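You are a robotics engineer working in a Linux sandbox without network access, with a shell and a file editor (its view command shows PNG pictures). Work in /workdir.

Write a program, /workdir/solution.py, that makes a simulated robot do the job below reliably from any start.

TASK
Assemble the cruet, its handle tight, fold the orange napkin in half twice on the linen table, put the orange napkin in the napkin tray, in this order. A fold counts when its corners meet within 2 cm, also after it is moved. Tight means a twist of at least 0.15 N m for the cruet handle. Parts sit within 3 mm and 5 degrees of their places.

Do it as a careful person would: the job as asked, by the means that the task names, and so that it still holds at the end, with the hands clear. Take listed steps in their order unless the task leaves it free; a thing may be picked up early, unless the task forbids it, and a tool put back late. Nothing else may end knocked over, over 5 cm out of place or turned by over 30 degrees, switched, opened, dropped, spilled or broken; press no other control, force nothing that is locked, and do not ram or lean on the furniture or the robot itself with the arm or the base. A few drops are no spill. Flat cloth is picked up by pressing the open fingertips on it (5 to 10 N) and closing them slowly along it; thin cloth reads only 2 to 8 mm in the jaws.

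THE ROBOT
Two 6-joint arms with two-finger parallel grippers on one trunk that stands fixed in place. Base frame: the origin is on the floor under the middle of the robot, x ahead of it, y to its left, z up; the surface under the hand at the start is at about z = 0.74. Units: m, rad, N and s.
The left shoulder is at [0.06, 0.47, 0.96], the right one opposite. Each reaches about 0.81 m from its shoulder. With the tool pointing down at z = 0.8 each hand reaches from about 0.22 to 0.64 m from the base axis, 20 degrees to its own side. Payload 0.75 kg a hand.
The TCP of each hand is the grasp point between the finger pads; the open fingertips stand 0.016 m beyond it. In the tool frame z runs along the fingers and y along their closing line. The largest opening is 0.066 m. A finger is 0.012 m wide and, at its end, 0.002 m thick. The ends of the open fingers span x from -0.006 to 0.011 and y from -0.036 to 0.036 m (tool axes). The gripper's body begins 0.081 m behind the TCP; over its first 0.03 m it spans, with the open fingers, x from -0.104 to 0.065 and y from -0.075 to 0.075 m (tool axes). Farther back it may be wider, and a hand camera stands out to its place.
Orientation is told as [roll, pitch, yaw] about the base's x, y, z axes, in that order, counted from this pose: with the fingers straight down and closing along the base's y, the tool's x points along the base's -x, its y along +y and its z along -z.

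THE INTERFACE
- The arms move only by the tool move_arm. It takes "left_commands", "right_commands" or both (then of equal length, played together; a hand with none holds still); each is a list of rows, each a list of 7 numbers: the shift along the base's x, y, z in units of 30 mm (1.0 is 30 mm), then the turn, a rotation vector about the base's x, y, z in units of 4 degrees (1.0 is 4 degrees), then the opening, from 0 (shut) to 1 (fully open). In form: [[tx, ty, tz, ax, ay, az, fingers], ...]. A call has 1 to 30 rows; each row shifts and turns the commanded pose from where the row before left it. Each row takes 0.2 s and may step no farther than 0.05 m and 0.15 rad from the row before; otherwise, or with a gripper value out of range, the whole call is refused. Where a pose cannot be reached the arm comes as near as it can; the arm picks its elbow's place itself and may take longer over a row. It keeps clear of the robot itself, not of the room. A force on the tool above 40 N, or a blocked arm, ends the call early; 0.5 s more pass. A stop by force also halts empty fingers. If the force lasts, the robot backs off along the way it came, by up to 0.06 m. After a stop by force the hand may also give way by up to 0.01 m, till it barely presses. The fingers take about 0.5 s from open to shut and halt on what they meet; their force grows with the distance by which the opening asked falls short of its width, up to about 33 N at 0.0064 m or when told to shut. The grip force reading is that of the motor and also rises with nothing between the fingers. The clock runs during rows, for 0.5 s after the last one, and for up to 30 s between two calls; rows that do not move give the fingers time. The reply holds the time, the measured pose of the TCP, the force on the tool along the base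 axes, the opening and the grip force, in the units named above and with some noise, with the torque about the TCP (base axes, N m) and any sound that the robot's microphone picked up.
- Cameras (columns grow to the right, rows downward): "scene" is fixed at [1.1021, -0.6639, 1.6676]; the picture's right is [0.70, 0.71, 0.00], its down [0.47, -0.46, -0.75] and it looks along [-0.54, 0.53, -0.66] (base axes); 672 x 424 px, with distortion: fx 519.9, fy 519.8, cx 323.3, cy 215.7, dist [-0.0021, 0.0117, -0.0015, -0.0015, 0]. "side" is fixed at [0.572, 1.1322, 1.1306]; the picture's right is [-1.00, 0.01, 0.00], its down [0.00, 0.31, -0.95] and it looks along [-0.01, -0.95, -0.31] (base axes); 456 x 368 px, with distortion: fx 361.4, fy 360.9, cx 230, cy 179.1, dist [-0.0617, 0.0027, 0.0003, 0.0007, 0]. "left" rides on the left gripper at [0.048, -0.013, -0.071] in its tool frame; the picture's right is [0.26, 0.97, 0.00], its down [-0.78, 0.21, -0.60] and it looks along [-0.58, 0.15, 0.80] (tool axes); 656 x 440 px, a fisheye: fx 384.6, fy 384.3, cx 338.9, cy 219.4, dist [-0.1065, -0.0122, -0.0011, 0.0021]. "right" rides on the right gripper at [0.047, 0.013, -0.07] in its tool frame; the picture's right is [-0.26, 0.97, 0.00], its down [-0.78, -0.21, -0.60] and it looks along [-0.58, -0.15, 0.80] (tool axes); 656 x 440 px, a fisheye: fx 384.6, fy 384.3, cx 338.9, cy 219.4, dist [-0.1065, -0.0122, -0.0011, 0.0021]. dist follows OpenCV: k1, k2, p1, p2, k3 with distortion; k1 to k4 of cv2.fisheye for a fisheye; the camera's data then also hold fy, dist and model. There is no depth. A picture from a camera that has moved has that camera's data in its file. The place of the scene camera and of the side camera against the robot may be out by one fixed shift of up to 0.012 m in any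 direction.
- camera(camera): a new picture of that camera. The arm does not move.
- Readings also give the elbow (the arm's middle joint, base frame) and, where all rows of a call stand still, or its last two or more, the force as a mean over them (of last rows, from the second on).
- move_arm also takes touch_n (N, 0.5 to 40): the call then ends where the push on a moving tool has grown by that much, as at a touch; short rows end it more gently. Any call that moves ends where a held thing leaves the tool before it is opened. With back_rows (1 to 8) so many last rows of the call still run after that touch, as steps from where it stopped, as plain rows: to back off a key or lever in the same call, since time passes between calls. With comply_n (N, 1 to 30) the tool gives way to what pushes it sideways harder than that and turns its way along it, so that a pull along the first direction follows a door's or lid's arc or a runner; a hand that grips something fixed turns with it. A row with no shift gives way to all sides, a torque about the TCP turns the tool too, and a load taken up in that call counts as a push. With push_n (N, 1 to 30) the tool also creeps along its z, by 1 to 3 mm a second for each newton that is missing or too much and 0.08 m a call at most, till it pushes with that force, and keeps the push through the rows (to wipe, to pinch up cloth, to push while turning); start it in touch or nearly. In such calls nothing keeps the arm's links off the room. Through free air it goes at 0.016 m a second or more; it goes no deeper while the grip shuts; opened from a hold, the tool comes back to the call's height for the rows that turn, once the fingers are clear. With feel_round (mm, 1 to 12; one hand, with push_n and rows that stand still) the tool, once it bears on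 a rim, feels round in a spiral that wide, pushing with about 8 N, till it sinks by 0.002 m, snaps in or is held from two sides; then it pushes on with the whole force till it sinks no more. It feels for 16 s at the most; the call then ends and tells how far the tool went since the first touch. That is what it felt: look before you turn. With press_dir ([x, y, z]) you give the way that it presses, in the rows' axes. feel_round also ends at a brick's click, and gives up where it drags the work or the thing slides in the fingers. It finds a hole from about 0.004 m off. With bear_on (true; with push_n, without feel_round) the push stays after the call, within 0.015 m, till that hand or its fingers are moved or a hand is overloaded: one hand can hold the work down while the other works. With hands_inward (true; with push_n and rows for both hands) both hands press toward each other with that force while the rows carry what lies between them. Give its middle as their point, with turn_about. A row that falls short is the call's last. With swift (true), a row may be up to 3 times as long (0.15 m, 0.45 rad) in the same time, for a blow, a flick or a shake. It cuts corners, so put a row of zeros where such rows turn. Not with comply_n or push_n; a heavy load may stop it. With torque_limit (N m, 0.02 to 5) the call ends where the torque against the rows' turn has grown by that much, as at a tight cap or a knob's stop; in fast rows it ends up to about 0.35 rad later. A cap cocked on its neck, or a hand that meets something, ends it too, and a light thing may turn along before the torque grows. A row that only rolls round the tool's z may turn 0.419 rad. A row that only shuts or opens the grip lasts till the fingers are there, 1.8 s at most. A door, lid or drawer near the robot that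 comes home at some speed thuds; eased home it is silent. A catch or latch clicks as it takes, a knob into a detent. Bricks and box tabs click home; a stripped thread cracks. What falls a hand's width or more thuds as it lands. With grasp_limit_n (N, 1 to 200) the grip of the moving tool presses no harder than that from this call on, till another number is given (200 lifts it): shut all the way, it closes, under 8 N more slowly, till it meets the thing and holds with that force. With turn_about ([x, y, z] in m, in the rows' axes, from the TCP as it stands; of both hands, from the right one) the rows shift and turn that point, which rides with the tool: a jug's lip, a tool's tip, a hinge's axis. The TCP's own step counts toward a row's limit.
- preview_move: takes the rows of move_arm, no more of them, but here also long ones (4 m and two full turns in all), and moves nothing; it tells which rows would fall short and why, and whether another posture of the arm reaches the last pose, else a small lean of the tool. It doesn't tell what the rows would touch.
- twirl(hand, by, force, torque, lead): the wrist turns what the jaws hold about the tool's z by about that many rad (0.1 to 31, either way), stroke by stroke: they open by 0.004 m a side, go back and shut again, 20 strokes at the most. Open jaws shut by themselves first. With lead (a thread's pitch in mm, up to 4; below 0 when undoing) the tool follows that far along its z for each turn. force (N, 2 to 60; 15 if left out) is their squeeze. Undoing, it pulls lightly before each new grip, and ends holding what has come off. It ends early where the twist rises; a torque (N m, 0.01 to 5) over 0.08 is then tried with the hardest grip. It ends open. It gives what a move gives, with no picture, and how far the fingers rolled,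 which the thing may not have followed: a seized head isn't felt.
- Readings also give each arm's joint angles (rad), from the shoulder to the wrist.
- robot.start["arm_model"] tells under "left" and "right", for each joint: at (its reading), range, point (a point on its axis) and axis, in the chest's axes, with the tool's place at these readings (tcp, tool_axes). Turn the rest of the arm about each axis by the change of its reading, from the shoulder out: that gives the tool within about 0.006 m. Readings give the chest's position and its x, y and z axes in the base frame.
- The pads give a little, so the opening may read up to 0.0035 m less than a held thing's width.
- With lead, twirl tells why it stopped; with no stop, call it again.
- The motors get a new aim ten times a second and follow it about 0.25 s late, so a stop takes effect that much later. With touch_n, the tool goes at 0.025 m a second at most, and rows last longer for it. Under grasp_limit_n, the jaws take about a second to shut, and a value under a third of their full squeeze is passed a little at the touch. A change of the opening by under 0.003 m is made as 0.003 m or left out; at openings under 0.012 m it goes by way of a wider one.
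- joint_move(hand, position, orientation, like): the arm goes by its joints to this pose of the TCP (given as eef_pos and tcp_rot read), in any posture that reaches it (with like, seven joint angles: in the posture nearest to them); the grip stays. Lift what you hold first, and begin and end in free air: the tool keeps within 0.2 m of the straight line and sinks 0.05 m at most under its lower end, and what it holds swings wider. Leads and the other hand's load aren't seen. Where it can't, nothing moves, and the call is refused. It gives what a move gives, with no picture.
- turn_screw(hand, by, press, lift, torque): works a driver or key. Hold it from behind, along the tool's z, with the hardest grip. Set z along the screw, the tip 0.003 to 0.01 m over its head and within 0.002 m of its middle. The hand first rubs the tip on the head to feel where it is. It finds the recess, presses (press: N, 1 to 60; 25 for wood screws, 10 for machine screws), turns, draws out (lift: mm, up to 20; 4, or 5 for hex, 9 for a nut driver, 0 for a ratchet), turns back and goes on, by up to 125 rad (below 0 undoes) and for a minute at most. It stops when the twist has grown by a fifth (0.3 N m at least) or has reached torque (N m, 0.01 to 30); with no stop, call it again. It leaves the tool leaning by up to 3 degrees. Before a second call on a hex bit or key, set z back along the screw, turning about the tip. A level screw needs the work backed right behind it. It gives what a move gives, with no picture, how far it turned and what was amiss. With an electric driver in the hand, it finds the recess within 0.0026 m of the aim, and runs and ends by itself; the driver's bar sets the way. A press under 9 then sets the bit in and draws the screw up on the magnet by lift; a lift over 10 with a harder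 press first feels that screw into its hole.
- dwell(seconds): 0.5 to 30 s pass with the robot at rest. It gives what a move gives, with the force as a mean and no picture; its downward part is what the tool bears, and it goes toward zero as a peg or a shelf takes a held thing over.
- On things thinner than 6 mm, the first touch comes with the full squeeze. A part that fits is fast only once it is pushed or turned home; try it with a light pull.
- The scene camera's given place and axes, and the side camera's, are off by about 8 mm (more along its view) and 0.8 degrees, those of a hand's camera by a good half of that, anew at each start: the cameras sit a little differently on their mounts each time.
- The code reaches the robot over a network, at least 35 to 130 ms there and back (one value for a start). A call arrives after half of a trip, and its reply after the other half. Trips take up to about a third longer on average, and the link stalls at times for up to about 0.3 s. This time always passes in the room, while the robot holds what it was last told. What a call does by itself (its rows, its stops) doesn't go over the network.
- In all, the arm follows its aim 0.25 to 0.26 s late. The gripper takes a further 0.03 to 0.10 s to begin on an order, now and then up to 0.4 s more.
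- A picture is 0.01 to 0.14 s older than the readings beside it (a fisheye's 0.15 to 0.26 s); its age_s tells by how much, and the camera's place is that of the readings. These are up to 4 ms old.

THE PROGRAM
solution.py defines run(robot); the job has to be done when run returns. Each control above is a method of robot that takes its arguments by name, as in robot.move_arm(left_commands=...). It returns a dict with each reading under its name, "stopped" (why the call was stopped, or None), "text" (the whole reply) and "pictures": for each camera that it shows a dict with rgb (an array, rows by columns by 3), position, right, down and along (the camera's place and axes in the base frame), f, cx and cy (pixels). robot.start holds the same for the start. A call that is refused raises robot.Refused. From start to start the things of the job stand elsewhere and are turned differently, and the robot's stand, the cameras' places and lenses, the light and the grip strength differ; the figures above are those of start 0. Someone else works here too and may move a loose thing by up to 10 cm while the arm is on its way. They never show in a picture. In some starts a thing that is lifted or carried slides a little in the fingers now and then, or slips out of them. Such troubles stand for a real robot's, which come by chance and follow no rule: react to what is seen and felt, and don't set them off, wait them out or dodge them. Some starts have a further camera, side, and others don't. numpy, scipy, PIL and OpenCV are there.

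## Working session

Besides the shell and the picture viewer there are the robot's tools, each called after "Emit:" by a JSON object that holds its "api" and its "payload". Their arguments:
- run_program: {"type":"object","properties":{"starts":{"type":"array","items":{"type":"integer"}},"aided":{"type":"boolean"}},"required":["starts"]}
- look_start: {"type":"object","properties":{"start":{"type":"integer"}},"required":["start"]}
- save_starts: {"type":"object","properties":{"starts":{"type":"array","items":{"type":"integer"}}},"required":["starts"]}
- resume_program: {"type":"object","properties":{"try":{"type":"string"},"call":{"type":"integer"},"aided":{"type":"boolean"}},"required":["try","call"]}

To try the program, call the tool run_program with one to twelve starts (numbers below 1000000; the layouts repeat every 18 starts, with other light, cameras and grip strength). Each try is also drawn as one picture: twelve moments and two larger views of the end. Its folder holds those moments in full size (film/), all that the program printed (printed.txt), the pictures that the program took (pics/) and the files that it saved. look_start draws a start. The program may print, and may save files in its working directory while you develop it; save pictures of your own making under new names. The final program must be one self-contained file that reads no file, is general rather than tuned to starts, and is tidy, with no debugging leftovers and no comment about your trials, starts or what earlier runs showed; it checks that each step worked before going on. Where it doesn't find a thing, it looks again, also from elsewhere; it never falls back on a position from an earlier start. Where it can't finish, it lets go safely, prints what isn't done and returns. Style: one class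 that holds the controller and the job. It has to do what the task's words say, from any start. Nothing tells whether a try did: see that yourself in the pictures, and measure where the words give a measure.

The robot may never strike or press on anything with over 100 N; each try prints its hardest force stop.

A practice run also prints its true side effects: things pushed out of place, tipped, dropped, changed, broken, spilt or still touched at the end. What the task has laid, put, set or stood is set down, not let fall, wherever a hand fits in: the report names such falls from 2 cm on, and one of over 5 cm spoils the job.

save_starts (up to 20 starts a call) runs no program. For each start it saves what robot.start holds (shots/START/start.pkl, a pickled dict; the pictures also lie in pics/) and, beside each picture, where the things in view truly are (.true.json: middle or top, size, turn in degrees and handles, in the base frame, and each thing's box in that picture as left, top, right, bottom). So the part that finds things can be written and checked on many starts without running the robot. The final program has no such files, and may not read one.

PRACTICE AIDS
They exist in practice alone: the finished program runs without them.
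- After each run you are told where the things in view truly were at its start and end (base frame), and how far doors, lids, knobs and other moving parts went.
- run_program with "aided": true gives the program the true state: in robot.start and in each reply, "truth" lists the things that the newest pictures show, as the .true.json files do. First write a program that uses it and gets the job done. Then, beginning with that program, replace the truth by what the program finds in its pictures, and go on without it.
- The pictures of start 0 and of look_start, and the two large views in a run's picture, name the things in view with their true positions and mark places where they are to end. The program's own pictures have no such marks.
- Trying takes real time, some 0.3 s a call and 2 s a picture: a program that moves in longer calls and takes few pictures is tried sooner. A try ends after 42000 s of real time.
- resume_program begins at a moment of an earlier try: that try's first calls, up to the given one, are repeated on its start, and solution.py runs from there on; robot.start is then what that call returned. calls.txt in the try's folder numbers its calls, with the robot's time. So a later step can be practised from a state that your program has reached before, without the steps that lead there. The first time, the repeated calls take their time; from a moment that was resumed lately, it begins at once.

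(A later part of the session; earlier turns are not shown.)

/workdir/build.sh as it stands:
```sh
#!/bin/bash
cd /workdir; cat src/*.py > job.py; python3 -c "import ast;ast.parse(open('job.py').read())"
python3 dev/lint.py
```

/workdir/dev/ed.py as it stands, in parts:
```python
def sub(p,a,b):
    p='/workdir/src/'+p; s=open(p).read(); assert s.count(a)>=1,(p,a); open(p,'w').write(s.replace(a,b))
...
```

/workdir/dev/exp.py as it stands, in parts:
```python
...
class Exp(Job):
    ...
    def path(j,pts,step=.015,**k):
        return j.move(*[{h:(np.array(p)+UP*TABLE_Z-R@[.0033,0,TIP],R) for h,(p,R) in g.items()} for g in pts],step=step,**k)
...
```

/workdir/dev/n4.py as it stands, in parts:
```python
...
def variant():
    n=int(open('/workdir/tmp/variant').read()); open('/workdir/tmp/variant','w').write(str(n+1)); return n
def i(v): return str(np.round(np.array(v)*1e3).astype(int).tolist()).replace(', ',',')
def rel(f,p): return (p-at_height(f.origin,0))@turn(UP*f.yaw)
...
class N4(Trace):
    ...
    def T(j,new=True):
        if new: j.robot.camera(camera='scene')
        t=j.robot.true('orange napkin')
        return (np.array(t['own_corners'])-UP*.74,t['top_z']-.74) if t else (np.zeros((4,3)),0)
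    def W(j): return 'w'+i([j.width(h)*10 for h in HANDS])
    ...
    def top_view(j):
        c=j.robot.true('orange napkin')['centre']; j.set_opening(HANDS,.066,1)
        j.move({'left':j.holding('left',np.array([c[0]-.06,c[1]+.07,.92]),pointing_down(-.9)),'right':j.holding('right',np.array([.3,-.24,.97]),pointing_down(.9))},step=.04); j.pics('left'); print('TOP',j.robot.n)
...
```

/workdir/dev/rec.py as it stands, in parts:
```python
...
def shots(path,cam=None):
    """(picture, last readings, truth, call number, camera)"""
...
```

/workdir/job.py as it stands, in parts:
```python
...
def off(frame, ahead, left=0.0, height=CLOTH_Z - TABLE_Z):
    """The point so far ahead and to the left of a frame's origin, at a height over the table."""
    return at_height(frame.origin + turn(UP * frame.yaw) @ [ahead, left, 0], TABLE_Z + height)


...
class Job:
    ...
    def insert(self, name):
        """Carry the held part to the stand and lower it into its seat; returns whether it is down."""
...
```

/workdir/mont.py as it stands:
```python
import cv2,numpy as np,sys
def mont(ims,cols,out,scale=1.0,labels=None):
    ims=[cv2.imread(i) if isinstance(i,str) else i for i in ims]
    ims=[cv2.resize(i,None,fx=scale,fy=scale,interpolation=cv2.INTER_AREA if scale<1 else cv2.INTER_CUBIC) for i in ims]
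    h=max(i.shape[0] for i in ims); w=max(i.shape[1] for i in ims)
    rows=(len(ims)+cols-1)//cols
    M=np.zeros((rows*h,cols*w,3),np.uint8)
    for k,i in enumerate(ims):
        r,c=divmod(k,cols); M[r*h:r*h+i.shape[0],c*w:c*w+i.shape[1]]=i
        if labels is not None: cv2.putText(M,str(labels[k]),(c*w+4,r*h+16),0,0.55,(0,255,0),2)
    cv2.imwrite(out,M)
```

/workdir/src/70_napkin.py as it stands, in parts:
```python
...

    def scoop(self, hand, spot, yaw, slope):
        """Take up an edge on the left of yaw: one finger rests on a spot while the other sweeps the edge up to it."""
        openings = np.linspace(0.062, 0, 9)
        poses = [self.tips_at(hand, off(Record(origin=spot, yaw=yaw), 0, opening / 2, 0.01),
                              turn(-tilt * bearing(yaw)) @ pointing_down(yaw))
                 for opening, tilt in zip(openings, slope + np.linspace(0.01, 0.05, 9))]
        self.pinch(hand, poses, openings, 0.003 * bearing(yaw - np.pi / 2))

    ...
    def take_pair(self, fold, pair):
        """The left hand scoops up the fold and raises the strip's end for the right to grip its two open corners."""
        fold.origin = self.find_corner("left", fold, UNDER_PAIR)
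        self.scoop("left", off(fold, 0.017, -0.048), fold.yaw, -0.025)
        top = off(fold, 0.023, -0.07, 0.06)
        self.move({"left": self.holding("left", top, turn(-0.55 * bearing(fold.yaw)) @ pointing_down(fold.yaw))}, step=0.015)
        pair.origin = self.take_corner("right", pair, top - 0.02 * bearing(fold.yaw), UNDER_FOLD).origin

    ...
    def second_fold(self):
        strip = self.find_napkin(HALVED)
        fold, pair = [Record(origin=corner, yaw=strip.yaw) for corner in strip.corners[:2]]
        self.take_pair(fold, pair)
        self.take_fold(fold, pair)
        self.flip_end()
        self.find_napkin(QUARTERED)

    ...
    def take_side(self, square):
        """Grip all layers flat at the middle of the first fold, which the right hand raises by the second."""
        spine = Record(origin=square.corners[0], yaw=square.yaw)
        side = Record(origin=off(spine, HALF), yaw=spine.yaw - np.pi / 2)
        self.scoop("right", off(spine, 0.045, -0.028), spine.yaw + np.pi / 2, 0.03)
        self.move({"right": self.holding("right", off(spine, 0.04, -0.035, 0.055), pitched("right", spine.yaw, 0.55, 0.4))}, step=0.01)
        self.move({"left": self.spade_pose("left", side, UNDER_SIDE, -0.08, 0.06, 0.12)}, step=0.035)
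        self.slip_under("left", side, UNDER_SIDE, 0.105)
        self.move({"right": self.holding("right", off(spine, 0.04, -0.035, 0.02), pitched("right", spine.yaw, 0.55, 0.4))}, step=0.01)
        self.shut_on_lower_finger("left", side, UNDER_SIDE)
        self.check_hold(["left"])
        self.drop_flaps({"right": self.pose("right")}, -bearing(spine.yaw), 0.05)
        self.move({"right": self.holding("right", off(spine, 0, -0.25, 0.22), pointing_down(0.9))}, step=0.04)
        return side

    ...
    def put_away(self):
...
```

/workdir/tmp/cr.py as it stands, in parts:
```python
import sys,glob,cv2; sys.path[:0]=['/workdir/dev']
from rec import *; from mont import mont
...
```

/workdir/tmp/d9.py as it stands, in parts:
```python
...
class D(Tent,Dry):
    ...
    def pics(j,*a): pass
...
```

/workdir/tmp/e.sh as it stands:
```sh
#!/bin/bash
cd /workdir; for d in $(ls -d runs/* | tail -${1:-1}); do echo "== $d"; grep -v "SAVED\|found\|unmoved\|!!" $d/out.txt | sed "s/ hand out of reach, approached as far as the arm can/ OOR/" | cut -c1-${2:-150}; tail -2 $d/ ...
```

```bash
cd /workdir && cat dev/ed.py && python3 - <<'E'
import sys; sys.path.insert(0,'dev')
from ed import *
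sub('70_napkin.py','def scoop(self, hand, spot, yaw, slope):','def scoop(self, hand, spot, yaw, tilts):')
sub('70_napkin.py','openings = np.linspace(0.062, 0, 9)','openings = np.linspace(0.064, 0, 9)')
sub('70_napkin.py','slope + np.linspace(0.01, 0.05, 9)','np.linspace(*tilts, 9)')
sub('70_napkin.py','off(fold, 0.017, -0.048), fold.yaw, -0.025)','off(fold, 0.017, -0.056), fold.yaw, (0.02, 0.02))')
sub('70_napkin.py','top = off(fold, 0.023, -0.07, 0.06)','top = off(fold, 0.025, -0.072, 0.057)')
sub('70_napkin.py','spine.yaw + np.pi / 2, 0.03)','spine.yaw + np.pi / 2, (0.04, 0.08))')
E
./build.sh; cat > solution.py <<'E'
import sys; sys.path[:0]=['/workdir/dev']
from n4 import *
class X(N4):
    def slip_under(j,h,c,*a):
        j.pics('left','right'); print(j.robot.n,'before',h,j.W(),*[i(x) for x in rel(c,j.T(False)[0])[[0,3]]]); super().slip_under(h,c,*a)
def run(robot):
    j=X(robot,['154_start28/fold1','154_start20/fold1'][variant()]); j.stage=1; j.second_fold(); j.top_view(); j.put_away()
E
echo 0 > tmp/variant
```

```text
def sub(p,a,b):
    p='/workdir/src/'+p; s=open(p).read(); assert s.count(a)>=1,(p,a); open(p,'w').write(s.replace(a,b))
def between(p,a,b,new):
    p='/workdir/src/'+p; s=open(p).read(); i=s.index(a); k=s.index(b,i+1) if b else len(s); open(p,'w').write(s[:i]+new+s[k:])
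```

Emit:
{"api": "resume_program", "payload": {"try": "154_start28", "call": 306, "aided": true}}

```text
start 28: the program ran to its end; ended at 692 s after 121 calls; force stops 0; side effects: none; picture: runs/170_start28/film.png
truly, at the start (base frame, m): salt pot middle [0.355, -0.272, 0.775], turned -90.0 degrees; pepper pot middle [0.355, -0.342, 0.775], turned -90.0 degrees; oregano pot middle [0.433, -0.45, 0.775], turned -90.0 degrees; mustard pot middle [0.352, -0.418, 0.775], turned -90.0 degrees; cruet column middle [0.5, -0.45, 0.771], turned -90.0 degrees; cruet handle middle [0.55, -0.42, 0.764], turned -90.0 degrees; orange napkin middle [0.39, -0.033, 0.741], its own corners [[0.222, 0.154, 0.741], [0.206, -0.201, 0.741], [0.557, -0.216, 0.741], [0.573, 0.13, 0.741]], 98% lying open; linen table top [0.545, -0.02, 0.74], turned -90.0 degrees; napkin tray top [0.445, 0.32, 0.745], turned -90.0 degrees; cruet tray middle [0.445, -0.36, 0.746], turned -90.0 degrees; cruet stand middle [0.489, -0.324, 0.783], turned -90.0 degrees; napkin tray middle [0.445, 0.32, 0.755], turned -90.0 degrees
truly, at the end (base frame, m): salt pot middle [0.523, -0.352, 0.787], turned -149.0 degrees; pepper pot middle [0.522, -0.286, 0.787], turned -110.0 degrees; oregano pot middle [0.456, -0.287, 0.787], turned -104.0 degrees; mustard pot middle [0.458, -0.353, 0.787], turned -65.0 degrees; cruet column middle [0.49, -0.32, 0.783], turned -97.0 degrees; cruet handle middle [0.49, -0.32, 0.831], turned -55.0 degrees; orange napkin middle [0.44, 0.323, 0.748], its own corners [[0.528, 0.246, 0.749], [0.531, 0.251, 0.746], [0.529, 0.244, 0.746], [0.525, 0.242, 0.749]], 25% lying open; linen table top [0.545, -0.02, 0.74], turned -90.0 degrees; napkin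 tray top [0.445, 0.32, 0.745], turned -90.0 degrees; napkin tray middle [0.445, 0.32, 0.755], turned -90.0 degrees; cruet tray middle [0.447, -0.359, 0.746], turned -90.0 degrees; cruet stand middle [0.49, -0.32, 0.783], turned -89.0 degrees
```

Emit:
{"api": "resume_program", "payload": {"try": "154_start20", "call": 316, "aided": true}}

```text
start 20: the program ran to its end; ended at 699 s after 118 calls; force stops 0; side effects: none; picture: runs/171_start20/film.png
truly, at the start (base frame, m): salt pot middle [0.355, -0.272, 0.775], turned -90.0 degrees; pepper pot middle [0.355, -0.342, 0.775], turned -90.0 degrees; oregano pot middle [0.433, -0.45, 0.775], turned -90.0 degrees; mustard pot middle [0.352, -0.418, 0.775], turned -90.0 degrees; cruet column middle [0.5, -0.45, 0.771], turned -90.0 degrees; cruet handle middle [0.55, -0.42, 0.764], turned -90.0 degrees; orange napkin middle [0.46, -0.042, 0.741], its own corners [[0.285, 0.139, 0.741], [0.283, -0.217, 0.741], [0.634, -0.219, 0.741], [0.637, 0.128, 0.741]], 97% lying open; linen table top [0.545, -0.02, 0.74], turned -90.0 degrees; napkin tray top [0.445, 0.32, 0.745], turned -90.0 degrees
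truly, at the end (base frame, m): salt pot middle [0.523, -0.359, 0.787], turned -147.0 degrees; pepper pot middle [0.522, -0.294, 0.787], turned -111.0 degrees; oregano pot middle [0.457, -0.294, 0.787], turned -106.0 degrees; mustard pot middle [0.456, -0.361, 0.787], turned -66.0 degrees; cruet column middle [0.489, -0.327, 0.783], turned -92.0 degrees; cruet handle middle [0.489, -0.327, 0.831], turned -58.0 degrees; orange napkin middle [0.447, 0.315, 0.748], its own corners [[0.531, 0.232, 0.748], [0.532, 0.232, 0.746], [0.529, 0.227, 0.746], [0.527, 0.234, 0.749]], 25% lying open; linen table top [0.545, -0.02, 0.74], turned -90.0 degrees; napkin tray top [0.445, 0.32, 0.745], turned -90.0 degrees; napkin tray middle [0.445, 0.32, 0.755], turned -90.0 degrees; cruet tray middle [0.445, -0.36, 0.746], turned -90.0 degrees; cruet stand middle [0.489, -0.327, 0.783], turned -90.0 degrees
```

```bash
cd /workdir && tmp/e.sh 2; cat tmp/pick.py
```

```text
== runs/170_start28
[314] fit 1.11 moved [3,4] 25 true
[323] shut w[80,399] l 
[327] fit 1.11 moved [-10,-7] -75 true 0[5,-5] 3[4,-5]
329 before right w[78,660] [5,-5,2] [4,-5,1]
[334] margin 23 moved 6 tip [22,24,8] 0[15,-6,26] 3[17,-7,24]
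[336] shut w[78,19] r 0[-1,4,-33] 3[1,5,-34]
[339] drop w[78,19] l  at[13,122,39] [[348,32,2],[350,27,1]]
[345] fit 1.07 moved [-10,-14] 100 true
347 before left w[660,19] [5,-139,86] [6,-140,85]
[352] margin 21 moved -7 tip [22,-25,8]
[353] shut w[20,19] l 
[362] fit 1.01 moved [20,-18] -56 true 1[-7,0] 2[-6,-5]
[366] fit 1.28 moved [-4,-1] 30 true 1[-4,3] 2[-4,-2]
[368] drop w[20,20] r 0[-1,2,-30] 3[1,2,-31] at[-21,22,9] l  at[-21,144,10] [[3,2,2],[4,-3,1]]
[371] ## fold2 span 0.126 3-2[-4,-3] 0-2[-4,-2] 1-2[0,5] z [4,1,1,5] gap 10 top 17
TOP 380
[383] tray 0.71 [449,325,770] 91 ('[445,320,755]', -90.0)
[397] shut w[656,65] r 
[398] ## held3 3-2[-4,-3] 0-2[-3,-2] 1-2[1,5] z [4,1,1,5] gap 11 top 31
402 before left w[656,61] [162,-14,4] [163,-15,5]
[405] margin 21 moved -50 tip [29,-86,9]
[406] shut w[27,61] l 
[408] drop w[27,61] r  at[-106,122,20] 
[413] ## held4 3-2[-4,-2] 0-2[-3,-1] 1-2[1,5] z [4,1,1,5] gap 9 top 33
[416] drop w[29,502] l  at[-162,505,16] 
[421] ## tray 3-2[-4,-2] 0-2[-1,2] 1-2[2,7] z [9,6,6,9] gap 11 top 25
[0.445, 0.32, 0.755] [[-96,-92,-20],[80,-81,-24],[64,96,-24],[-87,86,-20]]
== runs/171_start20
[324] fit 1.07 moved [-1,5] 25 true
[332] shut w[28,396] l 
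[336] fit 1.07 moved [-7,-12] -50 true 0[6,-6] 3[1,1]
338 before right w[28,656] [6,-6,1] [1,1,1]
[341] margin 22 moved 0 tip [23,24,7] 0[16,-8,27] 3[16,-4,25]
[343] shut w[28,20] r 0[-1,3,-33] 3[-2,5,-29]
[346] drop w[28,20] l  at[9,127,39] [[352,37,1],[350,33,1]]
[352] fit 0.71 moved [-9,-28] 300 true
354 before left w[660,20] [4,-127,84] [4,-125,80]
[359] margin 27 moved -16 tip [22,-26,10]
[360] shut w[32,20] l 
[368] fit 0.72 moved [23,-22] -70 true 1[-3,0] 2[-5,-3]
[372] fit 1.25 moved [-6,3] 24 true 1[-1,-1] 2[-2,-3]
[374] drop w[24,20] r 0[2,0,-30] 3[-2,2,-27] at[-23,24,8] l  at[-23,133,6] [[1,1,1],[-1,-2,1]]
[377] ## fold2 span 0.116 3-2[-1,11] 0-2[2,2] 1-2[1,3] z [3,1,1,4] gap 12 top 31
TOP 386
[389] tray 0.8 [447,317,770] 89 ('[445,320,755]', -90.0)
[404] shut w[660,88] r 
[405] ## held3 3-2[-2,10] 0-2[1,2] 1-2[1,3] z [3,1,1,4] gap 10 top 31
409 before left w[660,88] [165,2,3] [157,0,4]
[412] margin 27 moved -26 tip [27,-84,9]
[413] shut w[24,88] l 
[415] drop w[24,88] r  at[-129,114,19] 
[420] ## held4 3-2[-4,9] 0-2[1,2] 1-2[1,2] z [3,1,1,4] gap 10 top 37
[423] drop w[28,504] l  at[-172,495,17] 
[428] ## tray 3-2[-2,7] 0-2[2,5] 1-2[3,5] z [8,6,6,9] gap 8 top 35
[0.445, 0.32, 0.755] [[82,-90,-24],[83,87,-24],[-86,92,-22],[-95,-85,-21]]
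import sys,glob,cv2,os; sys.path[:0]=['/workdir','/workdir/dev']
from mont import mont; from rec import *
# usage: pick.py cols scale run:call,call ...
ims=[]; L=[]
for a in sys.argv[3:]:
    r,cs=a.split(':'); d=glob.glob('/workdir/runs/'+r+'*')[0]; S={s['n']:s for s in shots(d)}
    for c in cs.split(','): s=S[int(c)]; ims.append(cv2.resize(s['pic']['rgb'][...,::-1].copy(),(656,440))); L.append(f"{r} {c} {s['cam']}")
mont(ims,int(sys.argv[1]),'/workdir/tmp/m.png',float(sys.argv[2]),L)
```

```bash
cd /workdir && rm -f tmp/m.png; python3 tmp/pick.py 3 0.7 170:345,379,420 171:352,385,427
```

```text
Traceback (most recent call last):
  File "/workdir/tmp/pick.py", line 7, in <module>
    for c in cs.split(','): s=S[int(c)]; ims.append(cv2.resize(s['pic']['rgb'][...,::-1].copy(),(656,440))); L.append(f"{r} {c} {s['cam']}")
                              ~^^^^^^^^
KeyError: 379
```

View /workdir/tmp/m.png

```text
The path /workdir/tmp/m.png does not exist. Please provide a valid path.
```

```bash
cd /workdir && rm -f tmp/m.png; python3 tmp/pick.py 3 0.7 170:345,380,420 171:352,386,427
```

```text
(no output)
```

View /workdir/tmp/m.png

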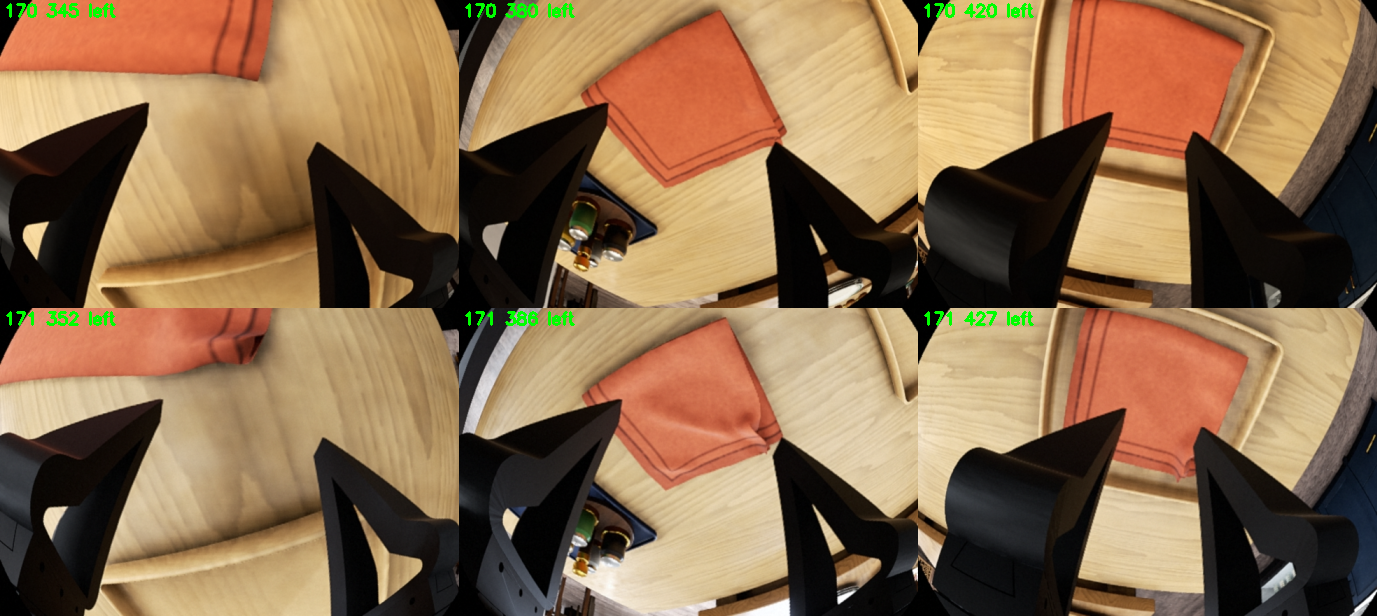

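```bash
cd /workdir; python3 - <<'E'
import sys,glob; sys.path[:0]=['/workdir','/workdir/dev']
from rec import *
print([(s['n'],s['cam'][0]) for s in shots('/workdir/runs/171_start20') if 325<s['n']<378])
E
grep SAVED runs/171*/out.txt; rm -f tmp/m.png; python3 tmp/pick.py 3 0.8 171:337,338,353,357,359 170:328
```

```text
[(326, 's'), (327, 'l'), (333, 's'), (336, 'r'), (337, 'l'), (338, 'r'), (341, 'r'), (344, 's'), (346, 's'), (352, 'l'), (353, 'l'), (354, 'r'), (357, 'l'), (359, 'l'), (361, 's'), (366, 's'), (367, 'l'), (368, 'r'), (370, 's'), (371, 'l'), (372, 'r'), (374, 's'), (377, 's')]
SAVED pair call 344
SAVED held2 call 361
SAVED fold2 call 377
SAVED held4 call 420
```

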